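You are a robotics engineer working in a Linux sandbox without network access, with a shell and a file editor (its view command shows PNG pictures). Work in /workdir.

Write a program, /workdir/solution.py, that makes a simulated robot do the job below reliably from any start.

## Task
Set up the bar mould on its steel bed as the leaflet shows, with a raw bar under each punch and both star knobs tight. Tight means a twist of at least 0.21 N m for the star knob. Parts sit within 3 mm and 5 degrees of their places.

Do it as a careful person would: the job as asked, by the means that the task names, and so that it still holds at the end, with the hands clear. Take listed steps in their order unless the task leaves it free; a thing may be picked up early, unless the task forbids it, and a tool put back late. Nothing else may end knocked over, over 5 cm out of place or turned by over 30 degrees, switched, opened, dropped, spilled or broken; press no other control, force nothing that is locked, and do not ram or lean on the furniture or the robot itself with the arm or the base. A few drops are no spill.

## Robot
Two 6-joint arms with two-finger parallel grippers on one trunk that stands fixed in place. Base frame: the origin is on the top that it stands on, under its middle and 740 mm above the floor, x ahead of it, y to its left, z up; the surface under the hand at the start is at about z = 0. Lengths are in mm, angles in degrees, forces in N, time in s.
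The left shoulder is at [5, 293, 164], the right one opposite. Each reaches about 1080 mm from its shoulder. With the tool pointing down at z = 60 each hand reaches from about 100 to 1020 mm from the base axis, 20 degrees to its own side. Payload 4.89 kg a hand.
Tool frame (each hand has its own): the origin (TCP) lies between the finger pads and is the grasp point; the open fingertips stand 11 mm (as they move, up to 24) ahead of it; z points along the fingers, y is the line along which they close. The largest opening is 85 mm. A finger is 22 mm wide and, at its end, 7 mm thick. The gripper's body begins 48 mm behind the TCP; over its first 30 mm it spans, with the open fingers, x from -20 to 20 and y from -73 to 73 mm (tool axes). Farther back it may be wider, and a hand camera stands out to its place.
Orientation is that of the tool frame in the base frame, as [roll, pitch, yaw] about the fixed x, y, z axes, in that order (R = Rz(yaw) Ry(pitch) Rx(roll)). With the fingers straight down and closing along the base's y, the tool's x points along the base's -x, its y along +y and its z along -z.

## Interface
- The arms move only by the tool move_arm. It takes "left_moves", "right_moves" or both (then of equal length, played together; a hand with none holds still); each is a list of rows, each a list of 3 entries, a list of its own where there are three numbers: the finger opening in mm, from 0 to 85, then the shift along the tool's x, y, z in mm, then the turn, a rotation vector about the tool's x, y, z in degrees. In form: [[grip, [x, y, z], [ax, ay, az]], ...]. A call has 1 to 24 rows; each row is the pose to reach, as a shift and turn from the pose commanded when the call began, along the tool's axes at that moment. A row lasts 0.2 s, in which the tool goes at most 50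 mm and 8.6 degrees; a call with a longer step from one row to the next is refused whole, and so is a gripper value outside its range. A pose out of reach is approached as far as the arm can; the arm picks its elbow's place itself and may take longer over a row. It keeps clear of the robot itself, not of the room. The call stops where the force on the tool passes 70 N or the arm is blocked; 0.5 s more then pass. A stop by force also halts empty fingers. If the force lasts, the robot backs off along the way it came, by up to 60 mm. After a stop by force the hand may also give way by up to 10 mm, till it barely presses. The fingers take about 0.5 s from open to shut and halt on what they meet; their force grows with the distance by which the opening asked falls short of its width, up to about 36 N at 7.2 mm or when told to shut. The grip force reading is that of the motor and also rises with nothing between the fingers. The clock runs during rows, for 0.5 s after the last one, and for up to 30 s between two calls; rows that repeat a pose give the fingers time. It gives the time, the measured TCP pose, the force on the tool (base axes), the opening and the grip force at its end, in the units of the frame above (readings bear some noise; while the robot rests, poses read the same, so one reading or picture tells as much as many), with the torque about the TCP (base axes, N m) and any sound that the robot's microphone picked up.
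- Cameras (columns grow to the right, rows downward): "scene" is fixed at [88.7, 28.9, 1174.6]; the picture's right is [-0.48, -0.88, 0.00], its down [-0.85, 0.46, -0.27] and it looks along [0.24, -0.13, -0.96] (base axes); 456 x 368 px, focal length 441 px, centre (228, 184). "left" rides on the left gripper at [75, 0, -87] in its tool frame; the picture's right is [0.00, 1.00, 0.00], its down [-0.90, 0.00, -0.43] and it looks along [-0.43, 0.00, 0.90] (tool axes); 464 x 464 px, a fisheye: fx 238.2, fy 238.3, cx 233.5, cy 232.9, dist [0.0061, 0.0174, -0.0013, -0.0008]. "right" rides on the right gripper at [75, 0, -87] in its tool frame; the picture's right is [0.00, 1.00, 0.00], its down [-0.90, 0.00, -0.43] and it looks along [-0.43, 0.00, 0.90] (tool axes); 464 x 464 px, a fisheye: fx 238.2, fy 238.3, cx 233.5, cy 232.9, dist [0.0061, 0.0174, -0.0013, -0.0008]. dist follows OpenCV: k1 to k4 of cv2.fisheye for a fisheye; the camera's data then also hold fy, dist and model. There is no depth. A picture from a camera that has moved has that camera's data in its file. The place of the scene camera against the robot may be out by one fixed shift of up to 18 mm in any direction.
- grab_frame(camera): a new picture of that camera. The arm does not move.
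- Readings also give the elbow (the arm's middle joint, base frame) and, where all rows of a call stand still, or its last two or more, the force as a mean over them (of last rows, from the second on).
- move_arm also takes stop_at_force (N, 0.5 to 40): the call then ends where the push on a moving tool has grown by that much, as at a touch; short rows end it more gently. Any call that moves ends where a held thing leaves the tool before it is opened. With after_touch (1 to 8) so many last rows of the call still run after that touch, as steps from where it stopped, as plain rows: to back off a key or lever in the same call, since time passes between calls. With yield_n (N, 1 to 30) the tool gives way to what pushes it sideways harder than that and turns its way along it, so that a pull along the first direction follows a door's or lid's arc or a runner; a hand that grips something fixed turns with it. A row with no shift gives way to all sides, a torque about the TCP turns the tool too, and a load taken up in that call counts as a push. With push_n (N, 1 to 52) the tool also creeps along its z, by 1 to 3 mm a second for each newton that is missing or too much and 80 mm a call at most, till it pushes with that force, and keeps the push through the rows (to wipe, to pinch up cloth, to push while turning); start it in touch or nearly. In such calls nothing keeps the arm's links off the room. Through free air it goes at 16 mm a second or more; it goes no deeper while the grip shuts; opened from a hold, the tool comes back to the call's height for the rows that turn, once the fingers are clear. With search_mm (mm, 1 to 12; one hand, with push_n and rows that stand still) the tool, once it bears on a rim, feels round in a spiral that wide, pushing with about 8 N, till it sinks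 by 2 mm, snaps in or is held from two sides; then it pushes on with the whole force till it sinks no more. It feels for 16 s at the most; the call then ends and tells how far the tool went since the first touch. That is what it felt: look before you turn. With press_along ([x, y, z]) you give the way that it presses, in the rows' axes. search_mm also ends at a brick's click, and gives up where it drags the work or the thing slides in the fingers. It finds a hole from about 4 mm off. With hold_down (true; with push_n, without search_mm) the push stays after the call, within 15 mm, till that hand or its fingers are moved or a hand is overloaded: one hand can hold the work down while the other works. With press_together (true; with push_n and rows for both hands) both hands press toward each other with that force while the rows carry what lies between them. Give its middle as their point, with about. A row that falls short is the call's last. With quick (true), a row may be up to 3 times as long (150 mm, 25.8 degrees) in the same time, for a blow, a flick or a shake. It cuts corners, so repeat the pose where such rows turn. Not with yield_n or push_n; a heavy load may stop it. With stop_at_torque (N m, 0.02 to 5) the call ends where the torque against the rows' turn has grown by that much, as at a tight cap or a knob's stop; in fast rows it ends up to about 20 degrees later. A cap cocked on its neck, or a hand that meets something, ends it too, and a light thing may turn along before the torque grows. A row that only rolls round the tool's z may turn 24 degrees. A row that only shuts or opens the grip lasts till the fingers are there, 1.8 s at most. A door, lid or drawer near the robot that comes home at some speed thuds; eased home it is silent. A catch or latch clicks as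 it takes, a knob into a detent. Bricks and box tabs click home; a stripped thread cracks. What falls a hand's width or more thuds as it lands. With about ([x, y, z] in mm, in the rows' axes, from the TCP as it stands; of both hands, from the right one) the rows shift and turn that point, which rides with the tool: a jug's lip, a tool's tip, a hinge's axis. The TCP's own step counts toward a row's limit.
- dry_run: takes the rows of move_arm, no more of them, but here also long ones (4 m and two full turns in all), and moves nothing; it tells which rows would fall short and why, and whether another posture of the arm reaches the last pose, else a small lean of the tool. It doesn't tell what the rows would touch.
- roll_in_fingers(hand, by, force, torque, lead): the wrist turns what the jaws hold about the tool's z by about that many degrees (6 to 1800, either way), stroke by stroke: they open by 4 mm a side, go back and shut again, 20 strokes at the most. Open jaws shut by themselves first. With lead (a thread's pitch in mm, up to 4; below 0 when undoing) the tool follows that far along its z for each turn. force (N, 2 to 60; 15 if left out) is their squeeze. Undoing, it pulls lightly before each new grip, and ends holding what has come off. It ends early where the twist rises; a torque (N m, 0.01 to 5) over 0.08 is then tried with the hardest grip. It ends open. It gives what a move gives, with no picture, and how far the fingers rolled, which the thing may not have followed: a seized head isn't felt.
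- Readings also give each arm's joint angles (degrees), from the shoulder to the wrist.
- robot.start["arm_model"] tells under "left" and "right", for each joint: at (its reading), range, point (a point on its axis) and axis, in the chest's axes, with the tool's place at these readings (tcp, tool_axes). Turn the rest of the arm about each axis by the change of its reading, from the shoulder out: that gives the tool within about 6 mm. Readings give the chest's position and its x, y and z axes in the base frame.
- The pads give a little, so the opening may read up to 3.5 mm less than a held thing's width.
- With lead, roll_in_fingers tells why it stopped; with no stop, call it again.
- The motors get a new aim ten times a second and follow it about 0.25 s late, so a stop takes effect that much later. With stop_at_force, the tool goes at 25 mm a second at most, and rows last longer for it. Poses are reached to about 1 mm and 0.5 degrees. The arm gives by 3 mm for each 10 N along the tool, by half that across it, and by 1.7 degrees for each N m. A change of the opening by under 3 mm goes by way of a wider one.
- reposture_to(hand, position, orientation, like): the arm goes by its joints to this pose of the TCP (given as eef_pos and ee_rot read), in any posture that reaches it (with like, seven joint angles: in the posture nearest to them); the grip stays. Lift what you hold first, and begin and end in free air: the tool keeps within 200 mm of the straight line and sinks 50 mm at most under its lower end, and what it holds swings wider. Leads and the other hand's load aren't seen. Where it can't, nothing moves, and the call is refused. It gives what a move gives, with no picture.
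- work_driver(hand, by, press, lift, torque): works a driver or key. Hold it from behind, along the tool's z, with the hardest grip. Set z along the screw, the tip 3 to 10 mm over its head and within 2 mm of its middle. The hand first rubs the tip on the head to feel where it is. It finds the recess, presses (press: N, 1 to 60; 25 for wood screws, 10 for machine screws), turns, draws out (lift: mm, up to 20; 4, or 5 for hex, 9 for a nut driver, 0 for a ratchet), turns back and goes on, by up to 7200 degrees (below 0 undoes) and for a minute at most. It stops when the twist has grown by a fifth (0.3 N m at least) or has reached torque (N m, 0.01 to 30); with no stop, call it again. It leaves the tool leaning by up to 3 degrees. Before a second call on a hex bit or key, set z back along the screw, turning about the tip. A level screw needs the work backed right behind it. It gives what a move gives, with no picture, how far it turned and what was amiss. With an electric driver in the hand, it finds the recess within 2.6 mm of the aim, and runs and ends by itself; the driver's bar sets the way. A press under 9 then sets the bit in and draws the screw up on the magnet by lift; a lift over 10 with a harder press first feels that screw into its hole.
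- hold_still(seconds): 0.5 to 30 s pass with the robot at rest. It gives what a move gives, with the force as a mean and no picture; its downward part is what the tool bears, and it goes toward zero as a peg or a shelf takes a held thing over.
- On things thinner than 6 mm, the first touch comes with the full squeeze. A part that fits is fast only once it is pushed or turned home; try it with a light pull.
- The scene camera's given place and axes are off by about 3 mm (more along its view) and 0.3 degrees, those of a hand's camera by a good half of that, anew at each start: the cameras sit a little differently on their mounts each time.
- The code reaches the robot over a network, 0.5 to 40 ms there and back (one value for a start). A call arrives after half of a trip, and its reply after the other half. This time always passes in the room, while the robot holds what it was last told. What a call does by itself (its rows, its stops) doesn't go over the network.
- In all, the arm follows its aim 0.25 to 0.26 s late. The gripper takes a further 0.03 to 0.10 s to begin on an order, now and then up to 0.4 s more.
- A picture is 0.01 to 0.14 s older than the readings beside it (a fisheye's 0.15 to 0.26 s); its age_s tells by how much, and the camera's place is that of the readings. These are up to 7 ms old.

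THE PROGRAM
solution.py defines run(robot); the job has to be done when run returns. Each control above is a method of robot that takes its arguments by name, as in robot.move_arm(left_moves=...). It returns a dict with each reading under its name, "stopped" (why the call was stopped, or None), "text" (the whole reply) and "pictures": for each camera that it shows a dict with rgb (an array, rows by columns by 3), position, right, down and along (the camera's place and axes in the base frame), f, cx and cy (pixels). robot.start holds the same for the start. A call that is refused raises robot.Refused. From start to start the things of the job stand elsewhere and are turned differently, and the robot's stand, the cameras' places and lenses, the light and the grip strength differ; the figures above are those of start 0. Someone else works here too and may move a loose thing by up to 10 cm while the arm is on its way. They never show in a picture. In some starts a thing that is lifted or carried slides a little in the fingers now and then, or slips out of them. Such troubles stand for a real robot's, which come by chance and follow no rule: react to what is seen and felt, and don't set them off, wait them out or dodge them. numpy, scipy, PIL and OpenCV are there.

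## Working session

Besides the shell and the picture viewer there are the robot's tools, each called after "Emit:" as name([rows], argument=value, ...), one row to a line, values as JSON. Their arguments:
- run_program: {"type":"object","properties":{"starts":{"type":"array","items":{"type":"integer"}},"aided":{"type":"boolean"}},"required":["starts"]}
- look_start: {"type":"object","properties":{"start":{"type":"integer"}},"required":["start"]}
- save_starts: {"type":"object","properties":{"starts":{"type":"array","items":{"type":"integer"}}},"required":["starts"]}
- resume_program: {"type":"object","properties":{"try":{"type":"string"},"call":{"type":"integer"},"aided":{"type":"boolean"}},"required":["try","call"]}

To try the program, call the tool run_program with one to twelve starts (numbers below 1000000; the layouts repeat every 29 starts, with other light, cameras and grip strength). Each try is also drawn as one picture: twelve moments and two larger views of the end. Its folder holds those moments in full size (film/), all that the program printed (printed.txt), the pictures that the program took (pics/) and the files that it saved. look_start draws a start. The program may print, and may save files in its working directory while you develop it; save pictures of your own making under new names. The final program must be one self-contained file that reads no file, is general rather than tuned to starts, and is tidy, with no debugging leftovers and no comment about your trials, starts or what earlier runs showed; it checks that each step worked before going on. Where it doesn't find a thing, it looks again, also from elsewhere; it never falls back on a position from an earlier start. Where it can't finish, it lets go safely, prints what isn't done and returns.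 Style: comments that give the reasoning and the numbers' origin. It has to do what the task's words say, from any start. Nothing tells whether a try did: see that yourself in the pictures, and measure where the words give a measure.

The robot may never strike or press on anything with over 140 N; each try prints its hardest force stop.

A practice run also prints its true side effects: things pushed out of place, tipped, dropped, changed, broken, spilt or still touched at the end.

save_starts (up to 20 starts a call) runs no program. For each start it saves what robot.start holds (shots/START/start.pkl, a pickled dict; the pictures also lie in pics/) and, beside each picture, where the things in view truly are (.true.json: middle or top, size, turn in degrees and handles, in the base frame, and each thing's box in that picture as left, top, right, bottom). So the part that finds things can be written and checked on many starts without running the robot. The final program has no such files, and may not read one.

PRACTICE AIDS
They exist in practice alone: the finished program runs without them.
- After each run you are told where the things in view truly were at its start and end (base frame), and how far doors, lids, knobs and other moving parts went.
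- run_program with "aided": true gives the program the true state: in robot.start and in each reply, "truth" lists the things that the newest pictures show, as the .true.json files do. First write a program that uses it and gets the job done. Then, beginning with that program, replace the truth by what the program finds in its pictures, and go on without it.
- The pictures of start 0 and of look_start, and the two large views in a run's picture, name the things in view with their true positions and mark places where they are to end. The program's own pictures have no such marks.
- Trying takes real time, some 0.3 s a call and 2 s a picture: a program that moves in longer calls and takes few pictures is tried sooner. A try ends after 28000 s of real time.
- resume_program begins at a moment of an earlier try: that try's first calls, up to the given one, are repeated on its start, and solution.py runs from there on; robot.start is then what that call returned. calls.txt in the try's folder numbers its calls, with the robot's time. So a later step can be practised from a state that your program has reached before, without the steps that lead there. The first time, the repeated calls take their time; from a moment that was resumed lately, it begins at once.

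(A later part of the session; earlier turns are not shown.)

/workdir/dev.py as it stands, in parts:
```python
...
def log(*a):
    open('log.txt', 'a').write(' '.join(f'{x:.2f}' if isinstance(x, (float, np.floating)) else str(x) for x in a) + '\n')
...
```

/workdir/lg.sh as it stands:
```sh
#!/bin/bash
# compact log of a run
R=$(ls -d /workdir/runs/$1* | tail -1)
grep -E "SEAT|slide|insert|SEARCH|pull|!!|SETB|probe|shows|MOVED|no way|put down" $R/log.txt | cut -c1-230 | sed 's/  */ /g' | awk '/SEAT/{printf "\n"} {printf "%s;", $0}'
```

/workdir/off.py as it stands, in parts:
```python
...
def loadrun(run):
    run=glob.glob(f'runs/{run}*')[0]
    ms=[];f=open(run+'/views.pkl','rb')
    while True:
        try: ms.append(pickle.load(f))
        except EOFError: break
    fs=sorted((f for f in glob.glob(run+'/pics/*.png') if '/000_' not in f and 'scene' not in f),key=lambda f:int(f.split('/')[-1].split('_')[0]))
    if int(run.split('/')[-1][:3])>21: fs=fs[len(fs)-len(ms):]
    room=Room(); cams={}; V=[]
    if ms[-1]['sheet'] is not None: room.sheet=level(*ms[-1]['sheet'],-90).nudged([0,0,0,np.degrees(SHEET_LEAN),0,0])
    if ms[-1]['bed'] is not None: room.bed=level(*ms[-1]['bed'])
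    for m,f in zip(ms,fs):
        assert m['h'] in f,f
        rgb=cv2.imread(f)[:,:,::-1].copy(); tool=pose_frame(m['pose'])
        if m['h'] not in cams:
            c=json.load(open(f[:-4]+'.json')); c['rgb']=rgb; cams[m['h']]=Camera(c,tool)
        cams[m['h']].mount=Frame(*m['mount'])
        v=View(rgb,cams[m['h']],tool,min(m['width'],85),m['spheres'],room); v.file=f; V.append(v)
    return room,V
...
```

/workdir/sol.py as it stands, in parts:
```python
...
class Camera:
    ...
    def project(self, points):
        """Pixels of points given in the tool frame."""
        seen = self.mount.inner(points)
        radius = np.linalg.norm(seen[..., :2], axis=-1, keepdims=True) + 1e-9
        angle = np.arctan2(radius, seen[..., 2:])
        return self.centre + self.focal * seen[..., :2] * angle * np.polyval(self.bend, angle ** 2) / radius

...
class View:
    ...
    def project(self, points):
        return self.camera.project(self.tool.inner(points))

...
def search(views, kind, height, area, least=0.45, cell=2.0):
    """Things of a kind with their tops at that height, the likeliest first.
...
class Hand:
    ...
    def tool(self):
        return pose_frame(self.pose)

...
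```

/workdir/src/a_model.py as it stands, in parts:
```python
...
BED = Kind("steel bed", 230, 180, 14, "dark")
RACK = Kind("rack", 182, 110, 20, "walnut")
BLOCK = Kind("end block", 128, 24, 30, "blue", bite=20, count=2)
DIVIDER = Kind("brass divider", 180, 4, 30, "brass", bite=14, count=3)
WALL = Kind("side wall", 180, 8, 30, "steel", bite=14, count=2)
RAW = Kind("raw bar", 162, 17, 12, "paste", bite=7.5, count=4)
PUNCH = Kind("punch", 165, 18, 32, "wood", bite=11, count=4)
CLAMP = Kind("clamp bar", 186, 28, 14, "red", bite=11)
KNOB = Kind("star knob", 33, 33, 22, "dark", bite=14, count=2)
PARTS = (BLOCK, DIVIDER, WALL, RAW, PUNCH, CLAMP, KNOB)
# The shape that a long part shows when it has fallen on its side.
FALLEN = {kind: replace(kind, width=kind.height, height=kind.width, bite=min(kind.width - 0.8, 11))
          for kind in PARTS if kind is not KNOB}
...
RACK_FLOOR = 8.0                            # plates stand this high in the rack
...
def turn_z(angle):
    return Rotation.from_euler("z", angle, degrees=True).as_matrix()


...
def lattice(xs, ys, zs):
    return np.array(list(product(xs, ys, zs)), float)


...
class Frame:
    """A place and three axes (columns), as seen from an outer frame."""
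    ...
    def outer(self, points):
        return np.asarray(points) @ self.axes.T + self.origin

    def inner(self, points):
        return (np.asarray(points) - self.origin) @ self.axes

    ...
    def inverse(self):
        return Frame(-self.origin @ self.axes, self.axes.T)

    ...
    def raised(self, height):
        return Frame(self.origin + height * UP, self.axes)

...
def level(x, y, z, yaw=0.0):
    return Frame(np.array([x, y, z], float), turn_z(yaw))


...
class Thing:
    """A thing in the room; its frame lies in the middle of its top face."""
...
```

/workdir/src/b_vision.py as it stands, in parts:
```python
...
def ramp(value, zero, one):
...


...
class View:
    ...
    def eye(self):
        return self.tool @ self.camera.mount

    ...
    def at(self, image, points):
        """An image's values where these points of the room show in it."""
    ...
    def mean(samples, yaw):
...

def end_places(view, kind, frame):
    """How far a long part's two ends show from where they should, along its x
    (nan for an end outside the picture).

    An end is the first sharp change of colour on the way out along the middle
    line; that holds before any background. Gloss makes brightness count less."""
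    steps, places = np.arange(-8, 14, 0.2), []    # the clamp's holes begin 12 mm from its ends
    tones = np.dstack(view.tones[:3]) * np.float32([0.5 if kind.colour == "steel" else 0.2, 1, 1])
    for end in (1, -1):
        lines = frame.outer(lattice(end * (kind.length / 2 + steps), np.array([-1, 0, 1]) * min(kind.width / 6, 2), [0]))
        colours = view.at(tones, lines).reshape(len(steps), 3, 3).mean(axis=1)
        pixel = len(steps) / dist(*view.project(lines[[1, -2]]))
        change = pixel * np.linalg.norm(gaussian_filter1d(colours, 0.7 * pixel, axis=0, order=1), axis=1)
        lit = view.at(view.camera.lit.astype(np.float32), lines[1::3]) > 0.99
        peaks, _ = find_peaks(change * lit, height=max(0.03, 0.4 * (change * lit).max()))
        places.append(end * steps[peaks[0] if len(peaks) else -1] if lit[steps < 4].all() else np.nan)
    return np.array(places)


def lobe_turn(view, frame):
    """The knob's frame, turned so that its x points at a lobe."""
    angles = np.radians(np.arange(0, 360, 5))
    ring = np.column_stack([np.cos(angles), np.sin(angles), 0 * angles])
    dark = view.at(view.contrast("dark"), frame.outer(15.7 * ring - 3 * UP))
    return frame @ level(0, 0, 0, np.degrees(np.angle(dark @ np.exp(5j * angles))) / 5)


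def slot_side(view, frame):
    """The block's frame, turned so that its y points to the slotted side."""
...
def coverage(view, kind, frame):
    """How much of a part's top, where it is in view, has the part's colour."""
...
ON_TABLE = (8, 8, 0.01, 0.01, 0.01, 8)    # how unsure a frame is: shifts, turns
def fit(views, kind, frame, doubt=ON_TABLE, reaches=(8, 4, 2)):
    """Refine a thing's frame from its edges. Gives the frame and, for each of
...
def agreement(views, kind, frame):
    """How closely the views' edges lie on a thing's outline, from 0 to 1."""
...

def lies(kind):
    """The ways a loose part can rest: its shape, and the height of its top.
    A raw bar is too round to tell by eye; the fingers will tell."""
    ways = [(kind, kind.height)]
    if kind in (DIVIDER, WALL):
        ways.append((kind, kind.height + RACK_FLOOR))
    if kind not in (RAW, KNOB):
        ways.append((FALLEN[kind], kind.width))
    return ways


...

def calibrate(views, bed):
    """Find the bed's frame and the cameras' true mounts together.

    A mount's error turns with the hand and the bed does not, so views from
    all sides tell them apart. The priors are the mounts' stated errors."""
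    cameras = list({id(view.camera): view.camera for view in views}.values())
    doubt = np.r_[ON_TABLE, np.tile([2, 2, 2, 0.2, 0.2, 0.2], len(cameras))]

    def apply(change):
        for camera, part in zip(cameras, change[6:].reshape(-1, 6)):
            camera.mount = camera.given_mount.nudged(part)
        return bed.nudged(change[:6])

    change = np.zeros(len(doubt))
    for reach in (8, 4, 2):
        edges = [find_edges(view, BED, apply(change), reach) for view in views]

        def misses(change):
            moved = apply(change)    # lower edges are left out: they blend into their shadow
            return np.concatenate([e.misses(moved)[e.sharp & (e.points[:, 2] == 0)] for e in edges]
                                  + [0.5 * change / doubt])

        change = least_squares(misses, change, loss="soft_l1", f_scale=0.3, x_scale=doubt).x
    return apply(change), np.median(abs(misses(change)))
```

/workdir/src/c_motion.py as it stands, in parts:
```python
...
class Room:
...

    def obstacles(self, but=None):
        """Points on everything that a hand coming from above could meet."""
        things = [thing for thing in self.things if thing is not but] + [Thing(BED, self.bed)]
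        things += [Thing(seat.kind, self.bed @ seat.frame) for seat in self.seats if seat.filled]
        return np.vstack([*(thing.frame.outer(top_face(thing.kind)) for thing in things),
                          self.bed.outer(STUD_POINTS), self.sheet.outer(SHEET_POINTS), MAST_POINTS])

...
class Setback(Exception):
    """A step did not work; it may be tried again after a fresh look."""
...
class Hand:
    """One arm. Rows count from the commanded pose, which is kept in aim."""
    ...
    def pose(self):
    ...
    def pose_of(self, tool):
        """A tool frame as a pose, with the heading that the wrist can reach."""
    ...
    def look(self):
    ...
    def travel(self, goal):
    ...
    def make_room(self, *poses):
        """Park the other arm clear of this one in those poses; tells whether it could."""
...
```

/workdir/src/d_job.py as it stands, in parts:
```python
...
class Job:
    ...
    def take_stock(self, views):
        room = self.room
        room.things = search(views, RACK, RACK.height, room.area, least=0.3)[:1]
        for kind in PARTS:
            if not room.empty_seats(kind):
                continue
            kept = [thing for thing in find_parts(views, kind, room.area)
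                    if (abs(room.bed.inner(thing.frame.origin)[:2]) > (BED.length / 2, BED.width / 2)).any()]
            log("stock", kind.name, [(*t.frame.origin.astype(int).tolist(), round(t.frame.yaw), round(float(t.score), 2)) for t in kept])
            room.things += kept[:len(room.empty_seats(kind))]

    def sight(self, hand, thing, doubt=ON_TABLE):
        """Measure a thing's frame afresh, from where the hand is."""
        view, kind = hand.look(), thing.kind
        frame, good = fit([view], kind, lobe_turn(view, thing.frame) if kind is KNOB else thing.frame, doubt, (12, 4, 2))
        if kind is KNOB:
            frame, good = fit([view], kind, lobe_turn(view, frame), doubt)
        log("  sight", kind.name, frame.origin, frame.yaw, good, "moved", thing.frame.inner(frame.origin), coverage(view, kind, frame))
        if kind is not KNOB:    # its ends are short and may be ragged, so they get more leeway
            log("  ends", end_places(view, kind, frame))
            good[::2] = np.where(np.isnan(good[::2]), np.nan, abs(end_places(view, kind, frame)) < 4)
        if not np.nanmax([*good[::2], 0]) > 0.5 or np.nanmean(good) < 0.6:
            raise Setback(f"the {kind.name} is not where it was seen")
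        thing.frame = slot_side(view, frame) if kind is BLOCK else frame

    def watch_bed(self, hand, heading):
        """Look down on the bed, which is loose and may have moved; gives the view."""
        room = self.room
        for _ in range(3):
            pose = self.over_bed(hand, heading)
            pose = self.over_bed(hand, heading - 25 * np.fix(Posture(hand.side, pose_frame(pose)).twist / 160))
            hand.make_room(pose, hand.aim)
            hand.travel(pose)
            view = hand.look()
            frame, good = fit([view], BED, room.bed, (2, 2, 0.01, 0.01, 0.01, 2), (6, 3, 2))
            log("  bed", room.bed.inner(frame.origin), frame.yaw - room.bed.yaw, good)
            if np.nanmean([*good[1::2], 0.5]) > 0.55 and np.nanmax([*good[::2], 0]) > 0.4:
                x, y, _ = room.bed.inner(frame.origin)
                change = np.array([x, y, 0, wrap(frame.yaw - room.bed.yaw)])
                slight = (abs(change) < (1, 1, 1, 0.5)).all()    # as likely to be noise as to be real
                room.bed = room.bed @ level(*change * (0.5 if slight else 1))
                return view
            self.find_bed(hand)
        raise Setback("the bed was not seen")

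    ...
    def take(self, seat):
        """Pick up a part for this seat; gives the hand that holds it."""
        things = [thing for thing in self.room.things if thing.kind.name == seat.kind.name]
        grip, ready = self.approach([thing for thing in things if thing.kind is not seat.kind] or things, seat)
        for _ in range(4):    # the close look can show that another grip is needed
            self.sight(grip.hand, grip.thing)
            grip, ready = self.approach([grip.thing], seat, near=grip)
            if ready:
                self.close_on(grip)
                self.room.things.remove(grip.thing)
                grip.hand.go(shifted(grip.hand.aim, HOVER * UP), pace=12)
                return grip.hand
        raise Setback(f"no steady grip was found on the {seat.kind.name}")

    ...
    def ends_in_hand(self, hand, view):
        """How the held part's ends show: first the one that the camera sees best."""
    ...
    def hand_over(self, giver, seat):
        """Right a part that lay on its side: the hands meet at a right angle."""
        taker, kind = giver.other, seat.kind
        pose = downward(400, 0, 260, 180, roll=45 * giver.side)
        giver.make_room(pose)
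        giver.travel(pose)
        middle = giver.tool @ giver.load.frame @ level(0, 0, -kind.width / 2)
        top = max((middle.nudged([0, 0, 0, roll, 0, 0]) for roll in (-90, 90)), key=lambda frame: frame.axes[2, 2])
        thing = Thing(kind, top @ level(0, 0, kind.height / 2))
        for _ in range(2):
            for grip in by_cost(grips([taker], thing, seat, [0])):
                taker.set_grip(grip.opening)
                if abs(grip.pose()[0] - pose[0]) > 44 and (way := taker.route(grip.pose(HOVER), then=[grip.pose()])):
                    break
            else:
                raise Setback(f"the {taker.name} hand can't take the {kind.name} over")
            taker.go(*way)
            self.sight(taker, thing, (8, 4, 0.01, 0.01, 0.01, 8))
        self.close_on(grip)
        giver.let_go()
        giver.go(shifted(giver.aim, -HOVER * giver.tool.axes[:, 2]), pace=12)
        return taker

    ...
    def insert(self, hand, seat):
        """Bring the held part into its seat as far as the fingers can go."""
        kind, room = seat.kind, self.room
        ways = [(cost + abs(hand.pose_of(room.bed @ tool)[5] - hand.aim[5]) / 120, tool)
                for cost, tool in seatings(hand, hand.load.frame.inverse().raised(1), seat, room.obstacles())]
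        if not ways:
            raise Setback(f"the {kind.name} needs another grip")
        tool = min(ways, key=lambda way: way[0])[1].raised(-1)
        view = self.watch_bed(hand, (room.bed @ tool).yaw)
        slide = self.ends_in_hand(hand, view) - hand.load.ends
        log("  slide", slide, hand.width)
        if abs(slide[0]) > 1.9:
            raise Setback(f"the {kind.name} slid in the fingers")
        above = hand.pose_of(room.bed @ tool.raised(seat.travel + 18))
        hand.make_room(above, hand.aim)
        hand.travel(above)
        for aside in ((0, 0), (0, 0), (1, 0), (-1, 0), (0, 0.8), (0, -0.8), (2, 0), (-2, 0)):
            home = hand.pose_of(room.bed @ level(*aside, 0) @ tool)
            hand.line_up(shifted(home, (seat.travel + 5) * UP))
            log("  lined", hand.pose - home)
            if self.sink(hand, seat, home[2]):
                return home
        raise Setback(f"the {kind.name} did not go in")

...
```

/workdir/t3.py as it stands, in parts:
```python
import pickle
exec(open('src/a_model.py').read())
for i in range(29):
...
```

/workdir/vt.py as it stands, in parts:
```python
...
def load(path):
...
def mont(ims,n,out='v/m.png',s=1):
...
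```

Emit:
run_program(starts=[0,1,3,4])

```text
start 0: the program ran to its end; ended at 893 s after 667 calls; force stops 0; side effects: none; picture: runs/028_start0/film.png
truly, at the start (base frame, mm): steel mould bed middle [419.0, -41.0, 41.0], turned -88.0 degrees; slotted end block middle [113.0, 47.0, 15.0], turned 30.0 degrees; slotted end block middle [225.0, 243.0, 15.0], turned -15.0 degrees; brass divider middle [384.0, 241.0, 23.0], turned -94.0 degrees; brass divider middle [422.0, 238.0, 23.0], turned -94.0 degrees; brass divider middle [460.0, 236.0, 23.0], turned -94.0 degrees; thick side wall middle [498.0, 233.0, 23.0], turned -94.0 degrees; thick side wall middle [536.0, 231.0, 23.0], turned -94.0 degrees; raw paste bar middle [142.0, -272.0, 6.0], turned -31.0 degrees; wooden punch middle [402.0, -298.0, 16.0], turned -89.0 degrees; raw paste bar middle [253.0, -312.0, 6.0], turned 88.0 degrees; wooden punch middle [436.0, -284.0, 16.0], turned -90.0 degrees; raw paste bar middle [310.0, -279.0, 6.0], turned 87.0 degrees; wooden punch middle [505.0, -259.0, 16.0], turned -97.0 degrees; raw paste bar middle [357.0, -258.0, 6.0], turned 91.0 degrees; wooden punch middle [674.0, -352.0, 16.0], turned 42.0 degrees
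truly, at the end (base frame, mm): steel mould bed middle [419.0, -41.0, 41.0], turned -88.0 degrees; slotted end block middle [423.0, -136.0, 29.0], turned -88.0 degrees; slotted end block middle [416.0, 54.0, 29.0], turned 92.0 degrees; brass divider middle [419.0, -41.0, 29.0], turned -88.0 degrees; brass divider middle [442.0, -40.0, 29.0], turned -88.0 degrees; brass divider middle [397.0, -42.0, 29.0], turned -88.0 degrees; thick side wall middle [467.0, -39.0, 29.0], turned -88.0 degrees; thick side wall middle [372.0, -42.0, 29.0], turned -88.0 degrees; raw paste bar middle [385.0, -42.0, 20.0], turned -88.0 degrees; wooden punch middle [390.0, -210.0, 16.0], turned 180.0 degrees; wooden punch middle [454.0, -38.0, 42.0], turned -88.0 degrees; wooden punch middle [431.0, -41.0, 42.0], turned -88.0 degrees; wooden punch middle [408.0, -41.0, 42.0], turned 92.0 degrees; red clamp bar middle [252.0, -102.0, 7.0], turned 2.0 degrees; star knob middle [190.0, -71.0, 11.0], turned 95.0 degrees; star knob middle [310.0, 129.0, 11.0], turned 127.0 degrees

start 1: the program ran to its end; ended at 762 s after 600 calls; force stops 0; side effects: none; picture: runs/028_start1/film.png
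truly, at the start (base frame, mm): steel mould bed middle [448.0, -49.0, 41.0], turned -87.0 degrees; slotted end block middle [299.0, -77.0, 15.0], turned -15.0 degrees; slotted end block middle [227.0, 257.0, 15.0], turned -100.0 degrees; brass divider middle [355.0, 217.0, 23.0], turned -86.0 degrees; brass divider middle [393.0, 220.0, 23.0], turned -86.0 degrees; brass divider middle [431.0, 223.0, 23.0], turned -86.0 degrees; thick side wall middle [469.0, 225.0, 23.0], turned -86.0 degrees; thick side wall middle [506.0, 228.0, 23.0], turned -86.0 degrees; raw paste bar middle [201.0, -297.0, 6.0], turned 93.0 degrees; wooden punch middle [389.0, -272.0, 16.0], turned 108.0 degrees; raw paste bar middle [252.0, -314.0, 6.0], turned -98.0 degrees; wooden punch middle [482.0, -302.0, 16.0], turned -80.0 degrees; raw paste bar middle [321.0, -316.0, 6.0], turned -90.0 degrees; wooden punch middle [643.0, -377.0, 16.0], turned -85.0 degrees; wooden punch middle [538.0, -301.0, 16.0], turned -86.0 degrees; star knob middle [203.0, 151.0, 11.0], turned -83.0 degrees
truly, at the end (base frame, mm): steel mould bed middle [448.0, -49.0, 41.0], turned -88.0 degrees; slotted end block middle [452.0, -145.0, 29.0], turned -88.0 degrees; slotted end block middle [444.0, 46.0, 29.0], turned 93.0 degrees; brass divider middle [470.0, -50.0, 29.0], turned -88.0 degrees; brass divider middle [448.0, -50.0, 29.0], turned -88.0 degrees; brass divider middle [425.0, -51.0, 29.0], turned -88.0 degrees; thick side wall middle [495.0, -46.0, 29.0], turned -88.0 degrees; thick side wall middle [400.0, -51.0, 29.0], turned -88.0 degrees; wooden punch middle [414.0, -51.0, 42.0], turned 92.0 degrees; wooden punch middle [437.0, -50.0, 42.0], turned -88.0 degrees; wooden punch middle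 [459.0, -49.0, 42.0], turned -88.0 degrees; wooden punch middle [482.0, -48.0, 42.0], turned -88.0 degrees; red clamp bar middle [109.0, 4.0, 7.0], turned 8.0 degrees; star knob middle [203.0, 151.0, 11.0], turned -83.0 degrees; star knob middle [197.0, -15.0, 11.0], turned 80.0 degrees

start 3: the program ran to its end; ended at 1009 s after 753 calls; force stops 0; side effects: none; picture: runs/028_start3/film.png
truly, at the start (base frame, mm): steel mould bed middle [384.0, -61.0, 41.0], turned -91.0 degrees; slotted end block middle [116.0, 124.0, 15.0], turned 163.0 degrees; slotted end block middle [302.0, 139.0, 15.0], turned 175.0 degrees; brass divider middle [365.0, 264.0, 23.0], turned -96.0 degrees; brass divider middle [402.0, 260.0, 23.0], turned -96.0 degrees; brass divider middle [440.0, 256.0, 23.0], turned -96.0 degrees; thick side wall middle [478.0, 252.0, 23.0], turned -96.0 degrees; thick side wall middle [516.0, 248.0, 23.0], turned -96.0 degrees; raw paste bar middle [208.0, -314.0, 6.0], turned -85.0 degrees; wooden punch middle [302.0, -426.0, 16.0], turned -91.0 degrees; raw paste bar middle [78.0, -279.0, 6.0], turned -76.0 degrees; wooden punch middle [422.0, -343.0, 16.0], turned -113.0 degrees; raw paste bar middle [162.0, -327.0, 6.0], turned 95.0 degrees; wooden punch middle [504.0, -312.0, 16.0], turned -89.0 degrees; raw paste bar middle [259.0, -262.0, 6.0], turned -89.0 degrees; wooden punch middle [588.0, -320.0, 16.0], turned -61.0 degrees
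truly, at the end (base frame, mm): steel mould bed middle [384.0, -61.0, 41.0], turned -91.0 degrees; slotted end block middle [381.0, -156.0, 29.0], turned -91.0 degrees; slotted end block middle [386.0, 34.0, 29.0], turned 89.0 degrees; brass divider middle [361.0, -61.0, 29.0], turned -92.0 degrees; brass divider middle [384.0, -60.0, 29.0], turned -92.0 degrees; brass divider middle [407.0, -62.0, 29.0], turned -92.0 degrees; thick side wall middle [337.0, -60.0, 29.0], turned -91.0 degrees; thick side wall middle [431.0, -63.0, 29.0], turned -92.0 degrees; wooden punch middle [396.0, -62.0, 42.0], turned -92.0 degrees; raw paste bar middle [350.0, -60.0, 20.0], turned -91.0 degrees; wooden punch middle [418.0, -62.0, 42.0], turned -92.0 degrees; wooden punch middle [373.0, -61.0, 42.0], turned -92.0 degrees; wooden punch middle [392.0, 120.0, 16.0], turned -180.0 degrees; red clamp bar middle [242.0, 23.0, 7.0], turned -4.0 degrees; star knob middle [132.0, -7.0, 11.0], turned 144.0 degrees; star knob middle [209.0, 167.0, 11.0], turned -32.0 degrees

start 4: the program ran to its end; ended at 876 s after 665 calls; force stops 0; side effects: none; picture: runs/028_start4/film.png
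truly, at the start (base frame, mm): steel mould bed middle [423.0, 65.0, 41.0], turned 81.0 degrees; slotted end block middle [126.0, 247.0, 15.0], turned -18.0 degrees; slotted end block middle [109.0, -38.0, 15.0], turned 176.0 degrees; brass divider middle [330.0, 362.0, 23.0], turned -101.0 degrees; brass divider middle [368.0, 355.0, 23.0], turned -101.0 degrees; brass divider middle [405.0, 348.0, 23.0], turned -101.0 degrees; thick side wall middle [567.0, 366.0, 15.0], turned -100.0 degrees; thick side wall middle [480.0, 334.0, 23.0], turned -101.0 degrees; raw paste bar middle [91.0, -222.0, 6.0], turned 75.0 degrees; wooden punch middle [397.0, -237.0, 16.0], turned -97.0 degrees; raw paste bar middle [236.0, -183.0, 6.0], turned 76.0 degrees; wooden punch middle [456.0, -210.0, 16.0], turned -91.0 degrees; raw paste bar middle [296.0, -187.0, 6.0], turned -87.0 degrees; wooden punch middle [495.0, -216.0, 16.0], turned -92.0 degrees; raw paste bar middle [344.0, -165.0, 6.0], turned -91.0 degrees; wooden punch middle [534.0, -193.0, 16.0], turned -89.0 degrees
truly, at the end (base frame, mm): steel mould bed middle [423.0, 65.0, 41.0], turned 81.0 degrees; slotted end block middle [407.0, -29.0, 29.0], turned -99.0 degrees; slotted end block middle [439.0, 159.0, 29.0], turned 81.0 degrees; brass divider middle [400.0, 68.0, 29.0], turned -99.0 degrees; brass divider middle [445.0, 61.0, 29.0], turned -99.0 degrees; brass divider middle [423.0, 65.0, 29.0], turned -99.0 degrees; thick side wall middle [470.0, 58.0, 29.0], turned -99.0 degrees; thick side wall middle [376.0, 73.0, 29.0], turned -99.0 degrees; raw paste bar middle [389.0, 71.0, 20.0], turned 81.0 degrees; wooden punch middle [434.0, 64.0, 42.0], turned -99.0 degrees; wooden punch middle [412.0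, 68.0, 42.0], turned -99.0 degrees; wooden punch middle [451.0, -120.0, 16.0], turned 0.0 degrees; wooden punch middle [456.0, 60.0, 42.0], turned -99.0 degrees; red clamp bar middle [229.0, 80.0, 7.0], turned 20.0 degrees; star knob middle [267.0, 208.0, 11.0], turned -158.0 degrees; star knob middle [193.0, -55.0, 11.0], turned 52.0 degrees
```

```bash
cd /workdir; for r in 028 029 030 031; do ./lg.sh $r; echo; done
```

```text
SEAT end block 72.60 74 20; slide [-0.2 1.2] 24.40; insert 0.11 True; shows 0.97;
SEAT end block 134.20 107 21; slide [0. 0.] 24.00; insert 0.29 True; shows 0.97;
SEAT brass divider 169.10 129 22; slide [0. 0.2] 4.00; insert 0.10 True; shows 0.98;
SEAT brass divider 202.90 152 24; slide [0.2 0.2] 4.10; insert 0.20 True; shows 0.98;
SEAT brass divider 229.60 172 25; slide [0.2 0.8] 3.90; insert 0.00 False; shows 0.98;
SEAT side wall 257.30 193 27; slide [-0.2 -0.2] 8.00; insert -0.10 True; shows 0.98;
SEAT side wall 286.10 214 28; slide [-0.2 0.6] 8.20; insert -0.00 False; shows 0.95;
SEAT raw bar 311.60 233 29; slide [ 0.2 -2.2] 16.70; insert -0.80 False; probe -0.74; probe -0.13; shows 0.87;
SEAT raw bar 351.90 258 31; slide [ 0.6 -0.8] 16.80; insert -0.60 False; probe 0.16; probe -0.43; shows 0.91;
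SEAT raw bar 387.00 280 33; slide [ 0.6 -0.6] 16.70; insert -0.40 False; probe 0.06; probe 0.57; shows 0.85;
SEAT raw bar 421.10 301 34; slide [0.2 nan] 16.60; insert 0.20 False; probe 0.76; probe -0.23; shows 0.87;
SEAT punch 456.60 323 35;SETBACK the punch slipped out of the fingers;
SEAT punch 502.20 355 43; slide [ 0.8 -0.8] 17.40; insert 0.40 False; probe -0.54; probe -0.33; shows 0.92;
SEAT punch 543.20 383 44; slide [-1.4 -1.4] 17.70; insert 2.90 False; insert 0.50 False; probe -0.44; probe -0.43; shows 0.80;
SEAT punch 582.90 414 46; slide [ 2.8 -0.6] 17.60;SETBACK the punch slid in the fingers; put down [ 435.01 -120. 44.9 180. 0. 180. ] [ 0.89 0.2 0.1 -0.2 -0. 0.2 ];
SEAT punch 641.50 459 54; slide [ 1.6 -0.8] 17.40; insert -0.10 False; probe -0.34; probe -0.53; shows 0.88;
SEAT punch 683.20 487 55; slide [ 2.8 -0.6] 17.70;SETBACK the punch slid in the fingers; put down [ 434.85 -120. 45.5 180. 0. 180. ] [ 0.25 -0.1 0. 0. -0.2 -0.2 ];
SEAT punch 742.60 530 61; slide [ 3. -0.6] 17.70;SETBACK the punch slid in the fingers; put down [ 433.88 -120. 45.59 180. 0. 180. ] [0.32 0.3 0.01 0.2 0.1 0.2 ];
SEAT punch 806.10 576 70; slide [ 2.2 -0.6] 17.80;SETBACK the punch slid in the fingers; put down [ 434.97 -120. 45.2 180. 0. 360. ] [ 0.63 -0.3 0.4 -0.1 0.2 0. ];


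ls: cannot access '/workdir/runs/029*': No such file or directory
grep: /log.txt: No such file or directory
ls: cannot access '/workdir/runs/030*': No such file or directory
grep: /log.txt: No such file or directory
ls: cannot access '/workdir/runs/031*': No such file or directory
grep: /log.txt: No such file or directory
```

```bash
cd /workdir && for s in 1 3 4; do grep -E "SEAT|slide|SETB|MOVED|!!" runs/028_start$s/log.txt | sed -E 's/<[0-9]+>//g; s/SEAT ([a-z ]+) [0-9].*/|\1/; s/ +/ /g; s/slide //; s/\] [0-9.]+$/]/' | tr -d '\n'; echo; done
cat > t6.py <<'E'
from off import *
import sys, vt
def allp(fn):
    f=open(fn,'rb');o=[]
    while True:
        try:o.append(pickle.load(f))
        except EOFError:return o
ims=[]
for run in sys.argv[2:]:
    room,V=loadrun(run); E=allp(glob.glob(f'runs/{run}*')[0]+'/ends.pkl')
    seen=set()
    for e in E:
        v=V[e['n']]
        fr=Frame(*e['frame']); kind=[k for k in PARTS if k.name==e['kind']][0]
        if e['kind']!=sys.argv[1] or abs(v.tool.inner(fr.origin)[2])>40: continue
        s=np.sign((v.tool.inverse()@fr).axes[0,0])
        u,w=v.project(fr.outer([s*kind.length/2,0,0]))
        im=cv2.getRectSubPix(cv2.imread(v.file),(64,44),(float(u),float(w)))
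        im=cv2.resize(im,None,fx=3,fy=3,interpolation=cv2.INTER_CUBIC)
        r=e['r'][0 if s>0 else 1]
        cv2.putText(im,f"{e['n']} {r*s:.1f}",(2,12),0,.45,(0,255,0)); cv2.line(im,(0,66),(14,66),(0,255,0))
        ims.append(im)
vt.mont(ims[:40],8)
E
python3 t6.py punch 028_start0 028_start3 028_start4
```

```text
|end block [0. 0.]|end block [ 0. -0.6]|brass divider [0. 0.2]|brass divider [-0.2 0.2]|brass divider [-0.4 0.2]|side wall [ 0. 12.]|side wall [ 0. -1.4]|raw bar [ 1. -0.6]|raw bar [ 0. -0.6]|raw bar [ 0. -0.4]|raw bar [ 1.2 -0.8]|punch [ 0.6 -0.4]|punch [ 0. -0.8]|punch [ 0. -0.6]|punch [ 0. -0.8]|clamp barSETBACK the clamp bar is not where it was seen|clamp barSETBACK the clamp bar is not where it was seen|clamp barSETBACK the clamp bar is not where it was seen
|end block [0.2 0.8]|end block [0. 0.]|brass divider [ 0. -0.2]|brass divider [-0.2 0. ]|brass dividerSETBACK the fingers missed the brass divider|brass dividerSETBACK the fingers missed the brass divider|brass divider [ 0. -0.4]|side wall [-0.2 -0.2]|side wall [-0.8 0.4]|raw bar [ 0. -1.4]|raw bar [ 1.4 -1.2]|raw bar [ 0.6 -2. ]|raw bar [-10. -1.6]SETBACK the raw bar slid in the fingers|raw bar [ 0.4 -0.2]|punch [ 0.6 -0.4]|punch [ 0.2 -0.4]|punch [ 0. -0.6]|punch [ 2.4 -0.6]SETBACK the punch slid in the fingers|punch [3. 0.6]SETBACK the punch slid in the fingers|punch [ 3. -0.6]SETBACK the punch slid in the fingers
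|end block [-0.2 1.2]|end block [0. 0.]|brass divider [0. 0.2]|brass divider [0.2 0.2]|brass divider [0.2 0.8]|side wall [-0.2 -0.2]|side wall [-0.2 0.6]|raw bar [ 0.2 -2.2]|raw bar [ 0.6 -0.8]|raw bar [ 0.6 -0.6]|raw bar [0.2 nan]|punchSETBACK the punch slipped out of the fingers|punch [ 0.8 -0.8]|punch [-1.4 -1.4]|punch [ 2.8 -0.6]SETBACK the punch slid in the fingers|punch [ 1.6 -0.8]|punch [ 2.8 -0.6]SETBACK the punch slid in the fingers|punch [ 3. -0.6]SETBACK the punch slid in the fingers|punch [ 2.2 -0.6]SETBACK the punch slid in the fingers
```

View /workdir/v/m.png

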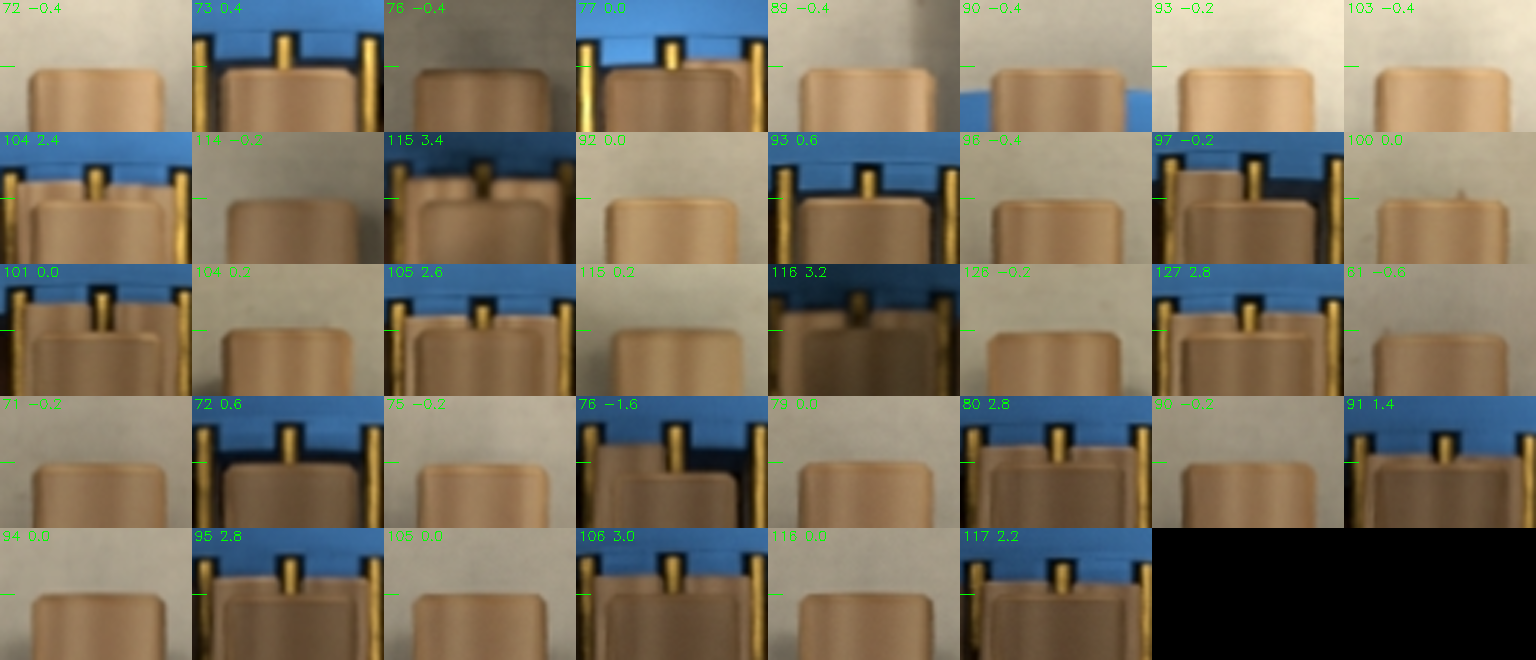

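```bash
cd /workdir && grep -A3 "SEAT clamp" runs/028_start1/log.txt | cut -c1-160 | head -8; grep -B5 "missed" runs/028_start3/log.txt | cut -c1-160; cat > t5.py <<'E'
from off import *
import vt,re
def idx(run,pat):
    return [int(re.findall(r'<(\d+)>',l)[-1]) for l in open(glob.glob(f'runs/{run}*')[0]+'/log.txt') if re.search(pat,l)]
r,V=loadrun('028_start1'); r,W=loadrun('028_start3')
a=idx('028_start1','sight clamp'); b=idx('028_start3','held')
vt.mont([cv2.imread(v.file) for v in (V[a[0]],W[b[4]],W[b[5]])],3)
E
python3 t5.py
```

```text
SEAT clamp bar 640.40 465 41
<76>  sight clamp bar [115.82  -1.    28.  ] 97.56 [1.   0.   0.   0.94] moved [-7.23 -4.29 -0.  ] 0.91
  ends [ -0.2 -13.8]
SETBACK the clamp bar is not where it was seen
--
SEAT clamp bar 681.90 494 46
<85>  sight clamp bar [116.36  -0.74  28.  ] 97.55 [1.   0.   0.   0.94] moved [-6.03 -4.95  0.  ] 0.91
  ends [  0.  -13.8]
<32>  sight brass divider [365.16 262.47  30.01] 83.85 [0. 1. 1. 1.] moved [-2.21 -3.17  0.  ] 0.98
  ends [6.  1.2]
  grip left [-72.2    0.    12.63] [357.42 190.69  42.63 180.   -30.    83.85] 16 239.60
  closed 3.70 35.9 [ 0.48 -0.19  0.27 -0.1  -0.1   0.15]
<33>  held [10.   2.6]
SETBACK the fingers missed the brass divider
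--
<42>  sight brass divider [365.47 261.38  30.01] 83.86 [0. 1. 1. 1.] moved [-2.66 -2.24  0.  ] 0.98
  ends [6.2 1. ]
  grip left [-72.2    0.    12.63] [357.76 189.6   42.64 180.   -30.    83.86] 16 300.60
  closed 3.80 35.9 [ 0.64 -0.9  -1.14 -0.1  -0.2  -0.06]
<43>  held [10.4  5.2]
SETBACK the fingers missed the brass divider
```

View /workdir/v/m.png

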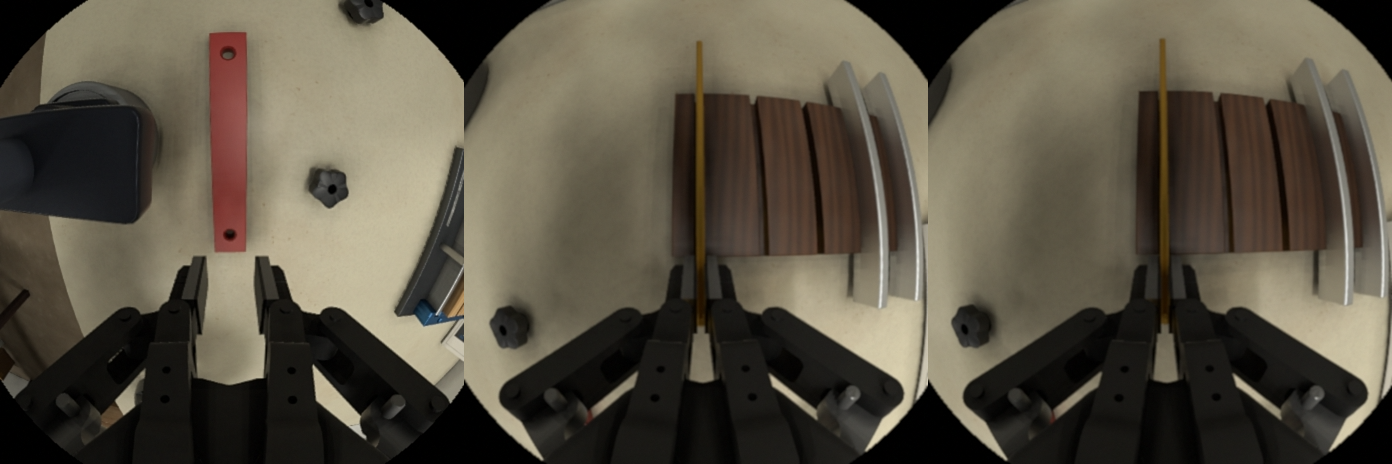

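```bash
cd /workdir && cat > lg.sh <<'E'
#!/bin/bash
for R in /workdir/runs/$1*; do echo -n "${R##*/}: "
grep -E "SEAT|slide|SETB|MOVED|!!|SLIP|nudge|AGAIN|no way|pull" $R/log.txt | sed -E 's/<[0-9]+>//g; s/SEAT (end |brass |side |star )?([a-z]{3}).*/|\2/; s/ +/ /g; s/ slide \[ ?([-0-9.a-z]+).*/ \1/; s/SETBACK the/ !/; s/pull \[.* ([-0-9.]+) ?\]/p\1/' | cut -c1-150 | tr -d '\n'; echo; tail -3 $R/printed.txt | cut -c1-200; done
E
./lg.sh 028_start0; grep -B4 "slipped" runs/028_start[04]/log.txt | cut -c1-170;  awk '$2>463 && $2<472' runs/028_start4/calls.txt
```

```text
028_start0: |blo -0.2|blo 0.2|div 0.|div 0.|div 0.4|wal 0.|wal 1.|raw 6.2 ! raw bar slid in the fingers|raw 0.6|raw -0.8|raw 0.2|raw 0.6|pun 0.8|pun 0.4|pun ! punch is not where it was seen|pun 0.|pun ! punch slipped out of the fingers|pun 2.8 ! punch slid in the fingers|pun 3.6 ! punch slid in the fingers
runs/028_start0/log.txt-  ends [-0.6  0.2]
runs/028_start0/log.txt-  grip right [15.   -0.   13.39] [ 405.74 -337.71   45.39  180.      0.    270.65] 30 720.90
runs/028_start0/log.txt-  closed 17.50 35.9 [0.06 0.61 0.31 0.1  0.2  0.15]
runs/028_start0/log.txt-<93>  held [-0.2 -0. ]
runs/028_start0/log.txt:SETBACK the punch slipped out of the fingers
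--
runs/028_start4/log.txt-  ends [-0.4 -0. ]
runs/028_start4/log.txt-  grip right [15.   -0.   13.39] [ 399.08 -222.93   45.39  180.      0.    263.29] 30 462.50
runs/028_start4/log.txt-  closed 17.70 43.5 [-0.48  0.33 -0.29  0.1  -0.   -0.09]
runs/028_start4/log.txt-<61>  held [-0.6 -0.6]
runs/028_start4/log.txt:SETBACK the punch slipped out of the fingers
368 465.1 s move_arm
369 466.6 s move_arm
370 467.9 s move_arm
371 467.9 s grab_frame
372 470.1 s move_arm
373 470.7 s move_arm
374 471.9 s move_arm
375 471.9 s dry_run
```

```bash
cd /workdir && python3 - <<'E'
s=open('src/b_vision.py').read()
old=s[s.index("def end_places"):s.index("def lobe_turn")]
new='''def end_places(view, kind, frame):
    """How far a long part's two ends show from where they should, along its x
    (nan for an end outside the picture).

    An end is the first sharp change of hue on the way out along the middle line;
    gloss makes brightness count less. The plain colours then tell its exact place."""
    steps, places = np.arange(-8, 14, 0.2), []    # the clamp's holes begin 12 mm from its ends
    tones = np.dstack(view.tones[:3]) * np.float32([0.5 if kind.colour == "steel" else 0.2, 1, 1])
    for end in (1, -1):
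        lines = frame.outer(lattice(end * (kind.length / 2 + steps), np.array([-1, 0, 1]) * min(kind.width / 6, 2), [0]))
        pixel = len(steps) / dist(*view.project(lines[[1, -2]]))
        lit = view.at(view.camera.lit.astype(np.float32), lines[1::3]) > 0.99
        rough, fine = (lit * pixel * np.linalg.norm(gaussian_filter1d(
            view.at(image, lines).reshape(-1, 3, 3).mean(axis=1), 0.7 * pixel, axis=0, order=1), axis=1)
            for image in (tones, view.balanced))
        peaks, _ = find_peaks(rough, height=max(0.03, 0.3 * rough.max()))
        near = abs(np.arange(len(steps)) - np.r_[peaks, len(steps) - 1][0]) <= pixel
        places.append(end * steps[near][fine[near].argmax()] if lit[steps < 4].all() else np.nan)
    return np.array(places)


'''
s=s.replace(old,new)
old=s[s.index("def lies(kind)"):s.index("def calibrate")]
new='''def shapes(kind):
    """A part upright and on its side. A raw bar is too round to tell by eye; the fingers will tell."""
    return [kind] if kind in (RAW, KNOB) else [kind, FALLEN[kind]]


def find_parts(views, kind, room):
    """The parts of a kind that rest on the table or in the rack, the likeliest first."""
    planes = [(shape, shape.height) for shape in shapes(kind)] + [(kind, kind.height + RACK_FLOOR)] * (kind in PLATES)
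    hints = [hint for shape, top in planes for hint in search(views, shape, top, room.area, least=0.4)]
    found = []
    for hint in sorted(hints, key=lambda hint: -hint.score):
        if all(dist(hint.frame.origin[:2], thing.frame.origin[:2]) > 25 for thing in found):
            near = sorted(views, key=lambda view: dist(view.eye.origin, hint.frame.origin))[:5]
            things = [Thing(shape, fit(near, shape, room.at_rest(shape, hint.frame), reaches=(5, 2))[0])
                      for shape in shapes(kind)]
            for thing in things:    # parts mostly stand upright
                thing.score = (hint.score + agreement(near, thing.kind, thing.frame)) / 2 - 0.05 * (thing.kind is not kind)
            found.append(max(things, key=lambda thing: thing.score))
    return sorted(found, key=lambda thing: -thing.score)


def measure(view, kind, frame, doubt=ON_TABLE):
    """A thing as one close view shows it near a frame; its score is 0 if it isn't there."""
    frame, good = fit([view], kind, lobe_turn(view, frame) if kind is KNOB else frame, doubt, (12, 4, 2))
    if kind is KNOB:
        frame, good = fit([view], kind, lobe_turn(view, frame), doubt)
    else:    # its ends are short and may be ragged, so they get more leeway
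        good[::2] = np.where(np.isnan(good[::2]), np.nan, ramp(abs(end_places(view, kind, frame)), 6, 2))
    there = np.nanmax([*good[::2], 0]) > 0.5 and coverage(view, kind, frame) > 0.4
    log("  sight", kind.name, frame.origin, frame.yaw, good, coverage(view, kind, frame), agreement([view], kind, frame))
    return Thing(kind, slot_side(view, frame) if kind is BLOCK else frame, np.nanmean(good) if there else 0)


'''
s=s.replace(old,new)
open('src/b_vision.py','w').write(s)

s=open('src/a_model.py').read()
s=s.replace("PARTS = (BLOCK, DIVIDER, WALL, RAW, PUNCH, CLAMP, KNOB)\n","PLATES = (DIVIDER, WALL)\nPARTS = (BLOCK, *PLATES, RAW, PUNCH, CLAMP, KNOB)\n")
open('src/a_model.py','w').write(s)

s=open('src/c_motion.py').read()
s=s.replace('''    def obstacles(self, but=None):''','''    def at_rest(self, kind, frame):
        """A part's frame at the height that the table, the bed or the rack gives it there."""
        under = 0.0
        for base in [Thing(BED, self.bed), *(thing for thing in self.things if thing.kind is RACK)]:
            x, y, _ = abs(base.frame.inner(frame.origin))
            if x < base.kind.length / 2 and y < base.kind.width / 2:
                slotted = base.kind is RACK and kind in PLATES
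                under = RACK_FLOOR if slotted else base.kind.height
        return level(*frame.origin[:2], under + kind.height, frame.yaw)

    def obstacles(self, but=None):''')
open('src/c_motion.py','w').write(s)

s=open('src/d_job.py').read()
s=s.replace("find_parts(views, kind, room.area)","find_parts(views, kind, room)")
old=s[s.index("    def sight"):s.index("    def watch_bed")]
new='''    def sight(self, hand, thing, kind):
        """Measure afresh, from where the hand is, how and where a part lies."""
        view = hand.look()
        seen = max((measure(view, shape, self.room.at_rest(shape, thing.frame)) for shape in shapes(kind)),
                   key=lambda seen: seen.score + 0.1 * (seen.kind is kind))
        if seen.score < 0.6:
            raise Setback(f"the {kind.name} is not where it was seen")
        thing.kind, thing.frame = seen.kind, seen.frame

'''
s=s.replace(old,new)
s=s.replace("self.sight(grip.hand, grip.thing)","self.sight(grip.hand, grip.thing, seat.kind)")
s=s.replace("            self.sight(taker, thing, (8, 4, 0.01, 0.01, 0.01, 8))\n","""            seen = measure(taker.look(), kind, thing.frame, (8, 4, 0.01, 0.01, 0.01, 8))
            if seen.score < 0.5:
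                raise Setback(f"the {kind.name} was not seen in the {giver.name} hand")
            thing.frame = seen.frame
""")
old=s[s.index("        view = self.watch_bed(hand, (room.bed @ tool).yaw)"):s.index("        for aside in (")]
new='''        self.watch_bed(hand, (room.bed @ tool).yaw)
        above = hand.pose_of(room.bed @ tool.raised(seat.travel + 18))
        hand.make_room(above, hand.aim)
        hand.travel(above)
        slide = self.ends_in_hand(hand, hand.look()) - hand.load.ends
        log("  slide", slide, hand.width)
        if abs(slide[0]) > 5:
            raise Setback(f"the {kind.name} slid in the fingers")
        if abs(slide[0]) > 0.7:
            tool = level(*-slide[0] * turn_z(tool.yaw)[:, 0]) @ tool
'''
s=s.replace(old,new)
open('src/d_job.py','w').write(s)
E
cat >> dev.py <<'E'
_play = Hand.play
def _pl(self, poses, **o):
    t, z = self.readings["clock"], self.pose[2]
    try:
        return _play(self, poses, **o)
    except Setback:
        log("   SLIP", round(z), '->', self.pose[:3].round(), round(self.readings["clock"] - t, 1), (self.readings["stopped"] or "")[:18])
        raise
Hand.play = _pl
E
./build.sh dev.py; cat > t7.py <<'E'
from off import *
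import sys
from t6u import allp
sol.log=lambda *a:None
for run in sys.argv[1:]:
    room,V=loadrun(run); E=allp(glob.glob(f'runs/{run}*')[0]+'/ends.pkl')
    rk=search(V[:8],RACK,RACK.height,room.area,least=0.3)[:1]; print(run,[(t.frame.origin,t.frame.yaw,t.score) for t in rk]); room.things=rk
    out=[]
    for e in E:
        v=V[e['n']]
        fr=Frame(*e['frame']); kind=[k for k in PARTS if k.name==e['kind']][0]
        if abs(v.tool.inner(fr.origin)[2])<40: continue
        out.append(kind.name.split()[-1][:3]+' '+'/'.join(f'{measure(v,s,room.at_rest(s,fr)).score:.2f}' for s in shapes(kind)))
    print(' '.join(out))
E
cat > t6u.py <<'E'
import pickle
def allp(fn):
    f=open(fn,'rb');o=[]
    while True:
        try:o.append(pickle.load(f))
        except EOFError:return o
E
python3 t7.py 028_start0 028_start1 028_start3 028_start4
```

```text
028_start0 [(array([446., 236.,  20.]), np.float64(176.0), 0.4272502660751343)]
blo 1.00/0.64 blo 1.00/0.64 blo 1.00/0.67 blo 1.00/0.67 div 1.00/0.36 div 1.00/0.36 div 1.00/0.00 div 1.00/0.00 div 1.00/0.00 div 1.00/0.00 wal 0.98/0.00 wal 0.98/0.00 wal 0.97/0.00 wal 0.97/0.00 bar 0.99 bar 0.99 bar 0.95 bar 0.95 bar 0.97 bar 0.97 bar 0.97 bar 0.97 bar 0.97 bar 0.97 pun 1.00/0.33 pun 1.00/0.33 pun 1.00/0.32 pun 1.00/0.32 pun 0.00/0.00 pun 0.00/0.00 pun 1.00/0.34 pun 1.00/0.34 pun 1.00/0.33 pun 1.00/0.33 pun 1.00/0.33 pun 1.00/0.33 pun 1.00/0.33 pun 1.00/0.33
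028_start1 [(array([452., 224.,  20.]), np.float64(4.0), 0.44599679112434387)]
blo 0.98/0.69 blo 0.98/0.69 blo 1.00/0.71 blo 1.00/0.71 div 0.84/0.00 div 0.84/0.00 div 0.70/0.38 div 0.70/0.38 div 1.00/0.00 div 1.00/0.00 wal 0.95/0.00 wal 0.95/0.00 wal 0.95/0.40 wal 0.95/0.40 bar 0.96 bar 0.96 bar 0.96 bar 0.96 bar 0.91 bar 0.91 bar 0.99 bar 0.99 pun 1.00/0.32 pun 1.00/0.32 pun 1.00/0.33 pun 1.00/0.33 pun 1.00/0.33 pun 1.00/0.33 pun 1.00/0.32 pun 1.00/0.32 bar 1.00/0.48 bar 1.00/0.48 bar 1.00/0.48 bar 1.00/0.48 bar 1.00/0.48 bar 1.00/0.48
028_start3 [(array([458., 254.,  20.]), np.float64(174.0), 0.4299347996711731)]
blo 0.99/0.65 blo 0.99/0.65 blo 0.99/0.62 blo 0.99/0.62 div 1.00/0.00 div 1.00/0.00 div 1.00/0.00 div 1.00/0.00 div 0.00/0.00 div 0.00/0.00 div 0.00/0.00 div 0.75/0.00 div 0.75/0.00 div 0.00/0.00 div 0.75/0.00 div 0.75/0.00 wal 1.00/0.00 wal 1.00/0.00 wal 0.98/0.00 wal 0.98/0.00 bar 0.97 bar 0.97 bar 0.94 bar 0.94 bar 0.94 bar 0.94 bar 0.98 bar 0.98 bar 0.96 bar 0.96 pun 1.00/0.32 pun 1.00/0.32 pun 1.00/0.50 pun 1.00/0.50 pun 1.00/0.31 pun 1.00/0.31 pun 1.00/0.32 pun 1.00/0.32 pun 1.00/0.34 pun 1.00/0.34 pun 1.00/0.32 pun 1.00/0.32
028_start4 [(array([422., 344.,  20.]), np.float64(170.0), 0.5085246562957764)]
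blo 0.99/0.69 blo 0.99/0.69 blo 1.00/0.62 blo 1.00/0.62 div 1.00/0.00 div 1.00/0.00 div 1.00/0.00 div 1.00/0.00 div 0.75/0.43 div 0.75/0.43 wal 0.86/0.00 wal 0.86/0.00 wal 0.92/0.00 wal 0.92/0.00 bar 0.97 bar 0.97 bar 0.94 bar 0.94 bar 0.96 bar 0.96 bar 0.95 bar 0.95 pun 1.00/0.33 pun 1.00/0.33 pun 1.00/0.33 pun 1.00/0.33 pun 1.00/0.33 pun 1.00/0.33 pun 1.00/0.32 pun 1.00/0.32 pun 1.00/0.50 pun 1.00/0.50 pun 1.00/0.32 pun 1.00/0.32 pun 1.00/0.33 pun 1.00/0.33 pun 1.00/0.33 pun 1.00/0.33
```

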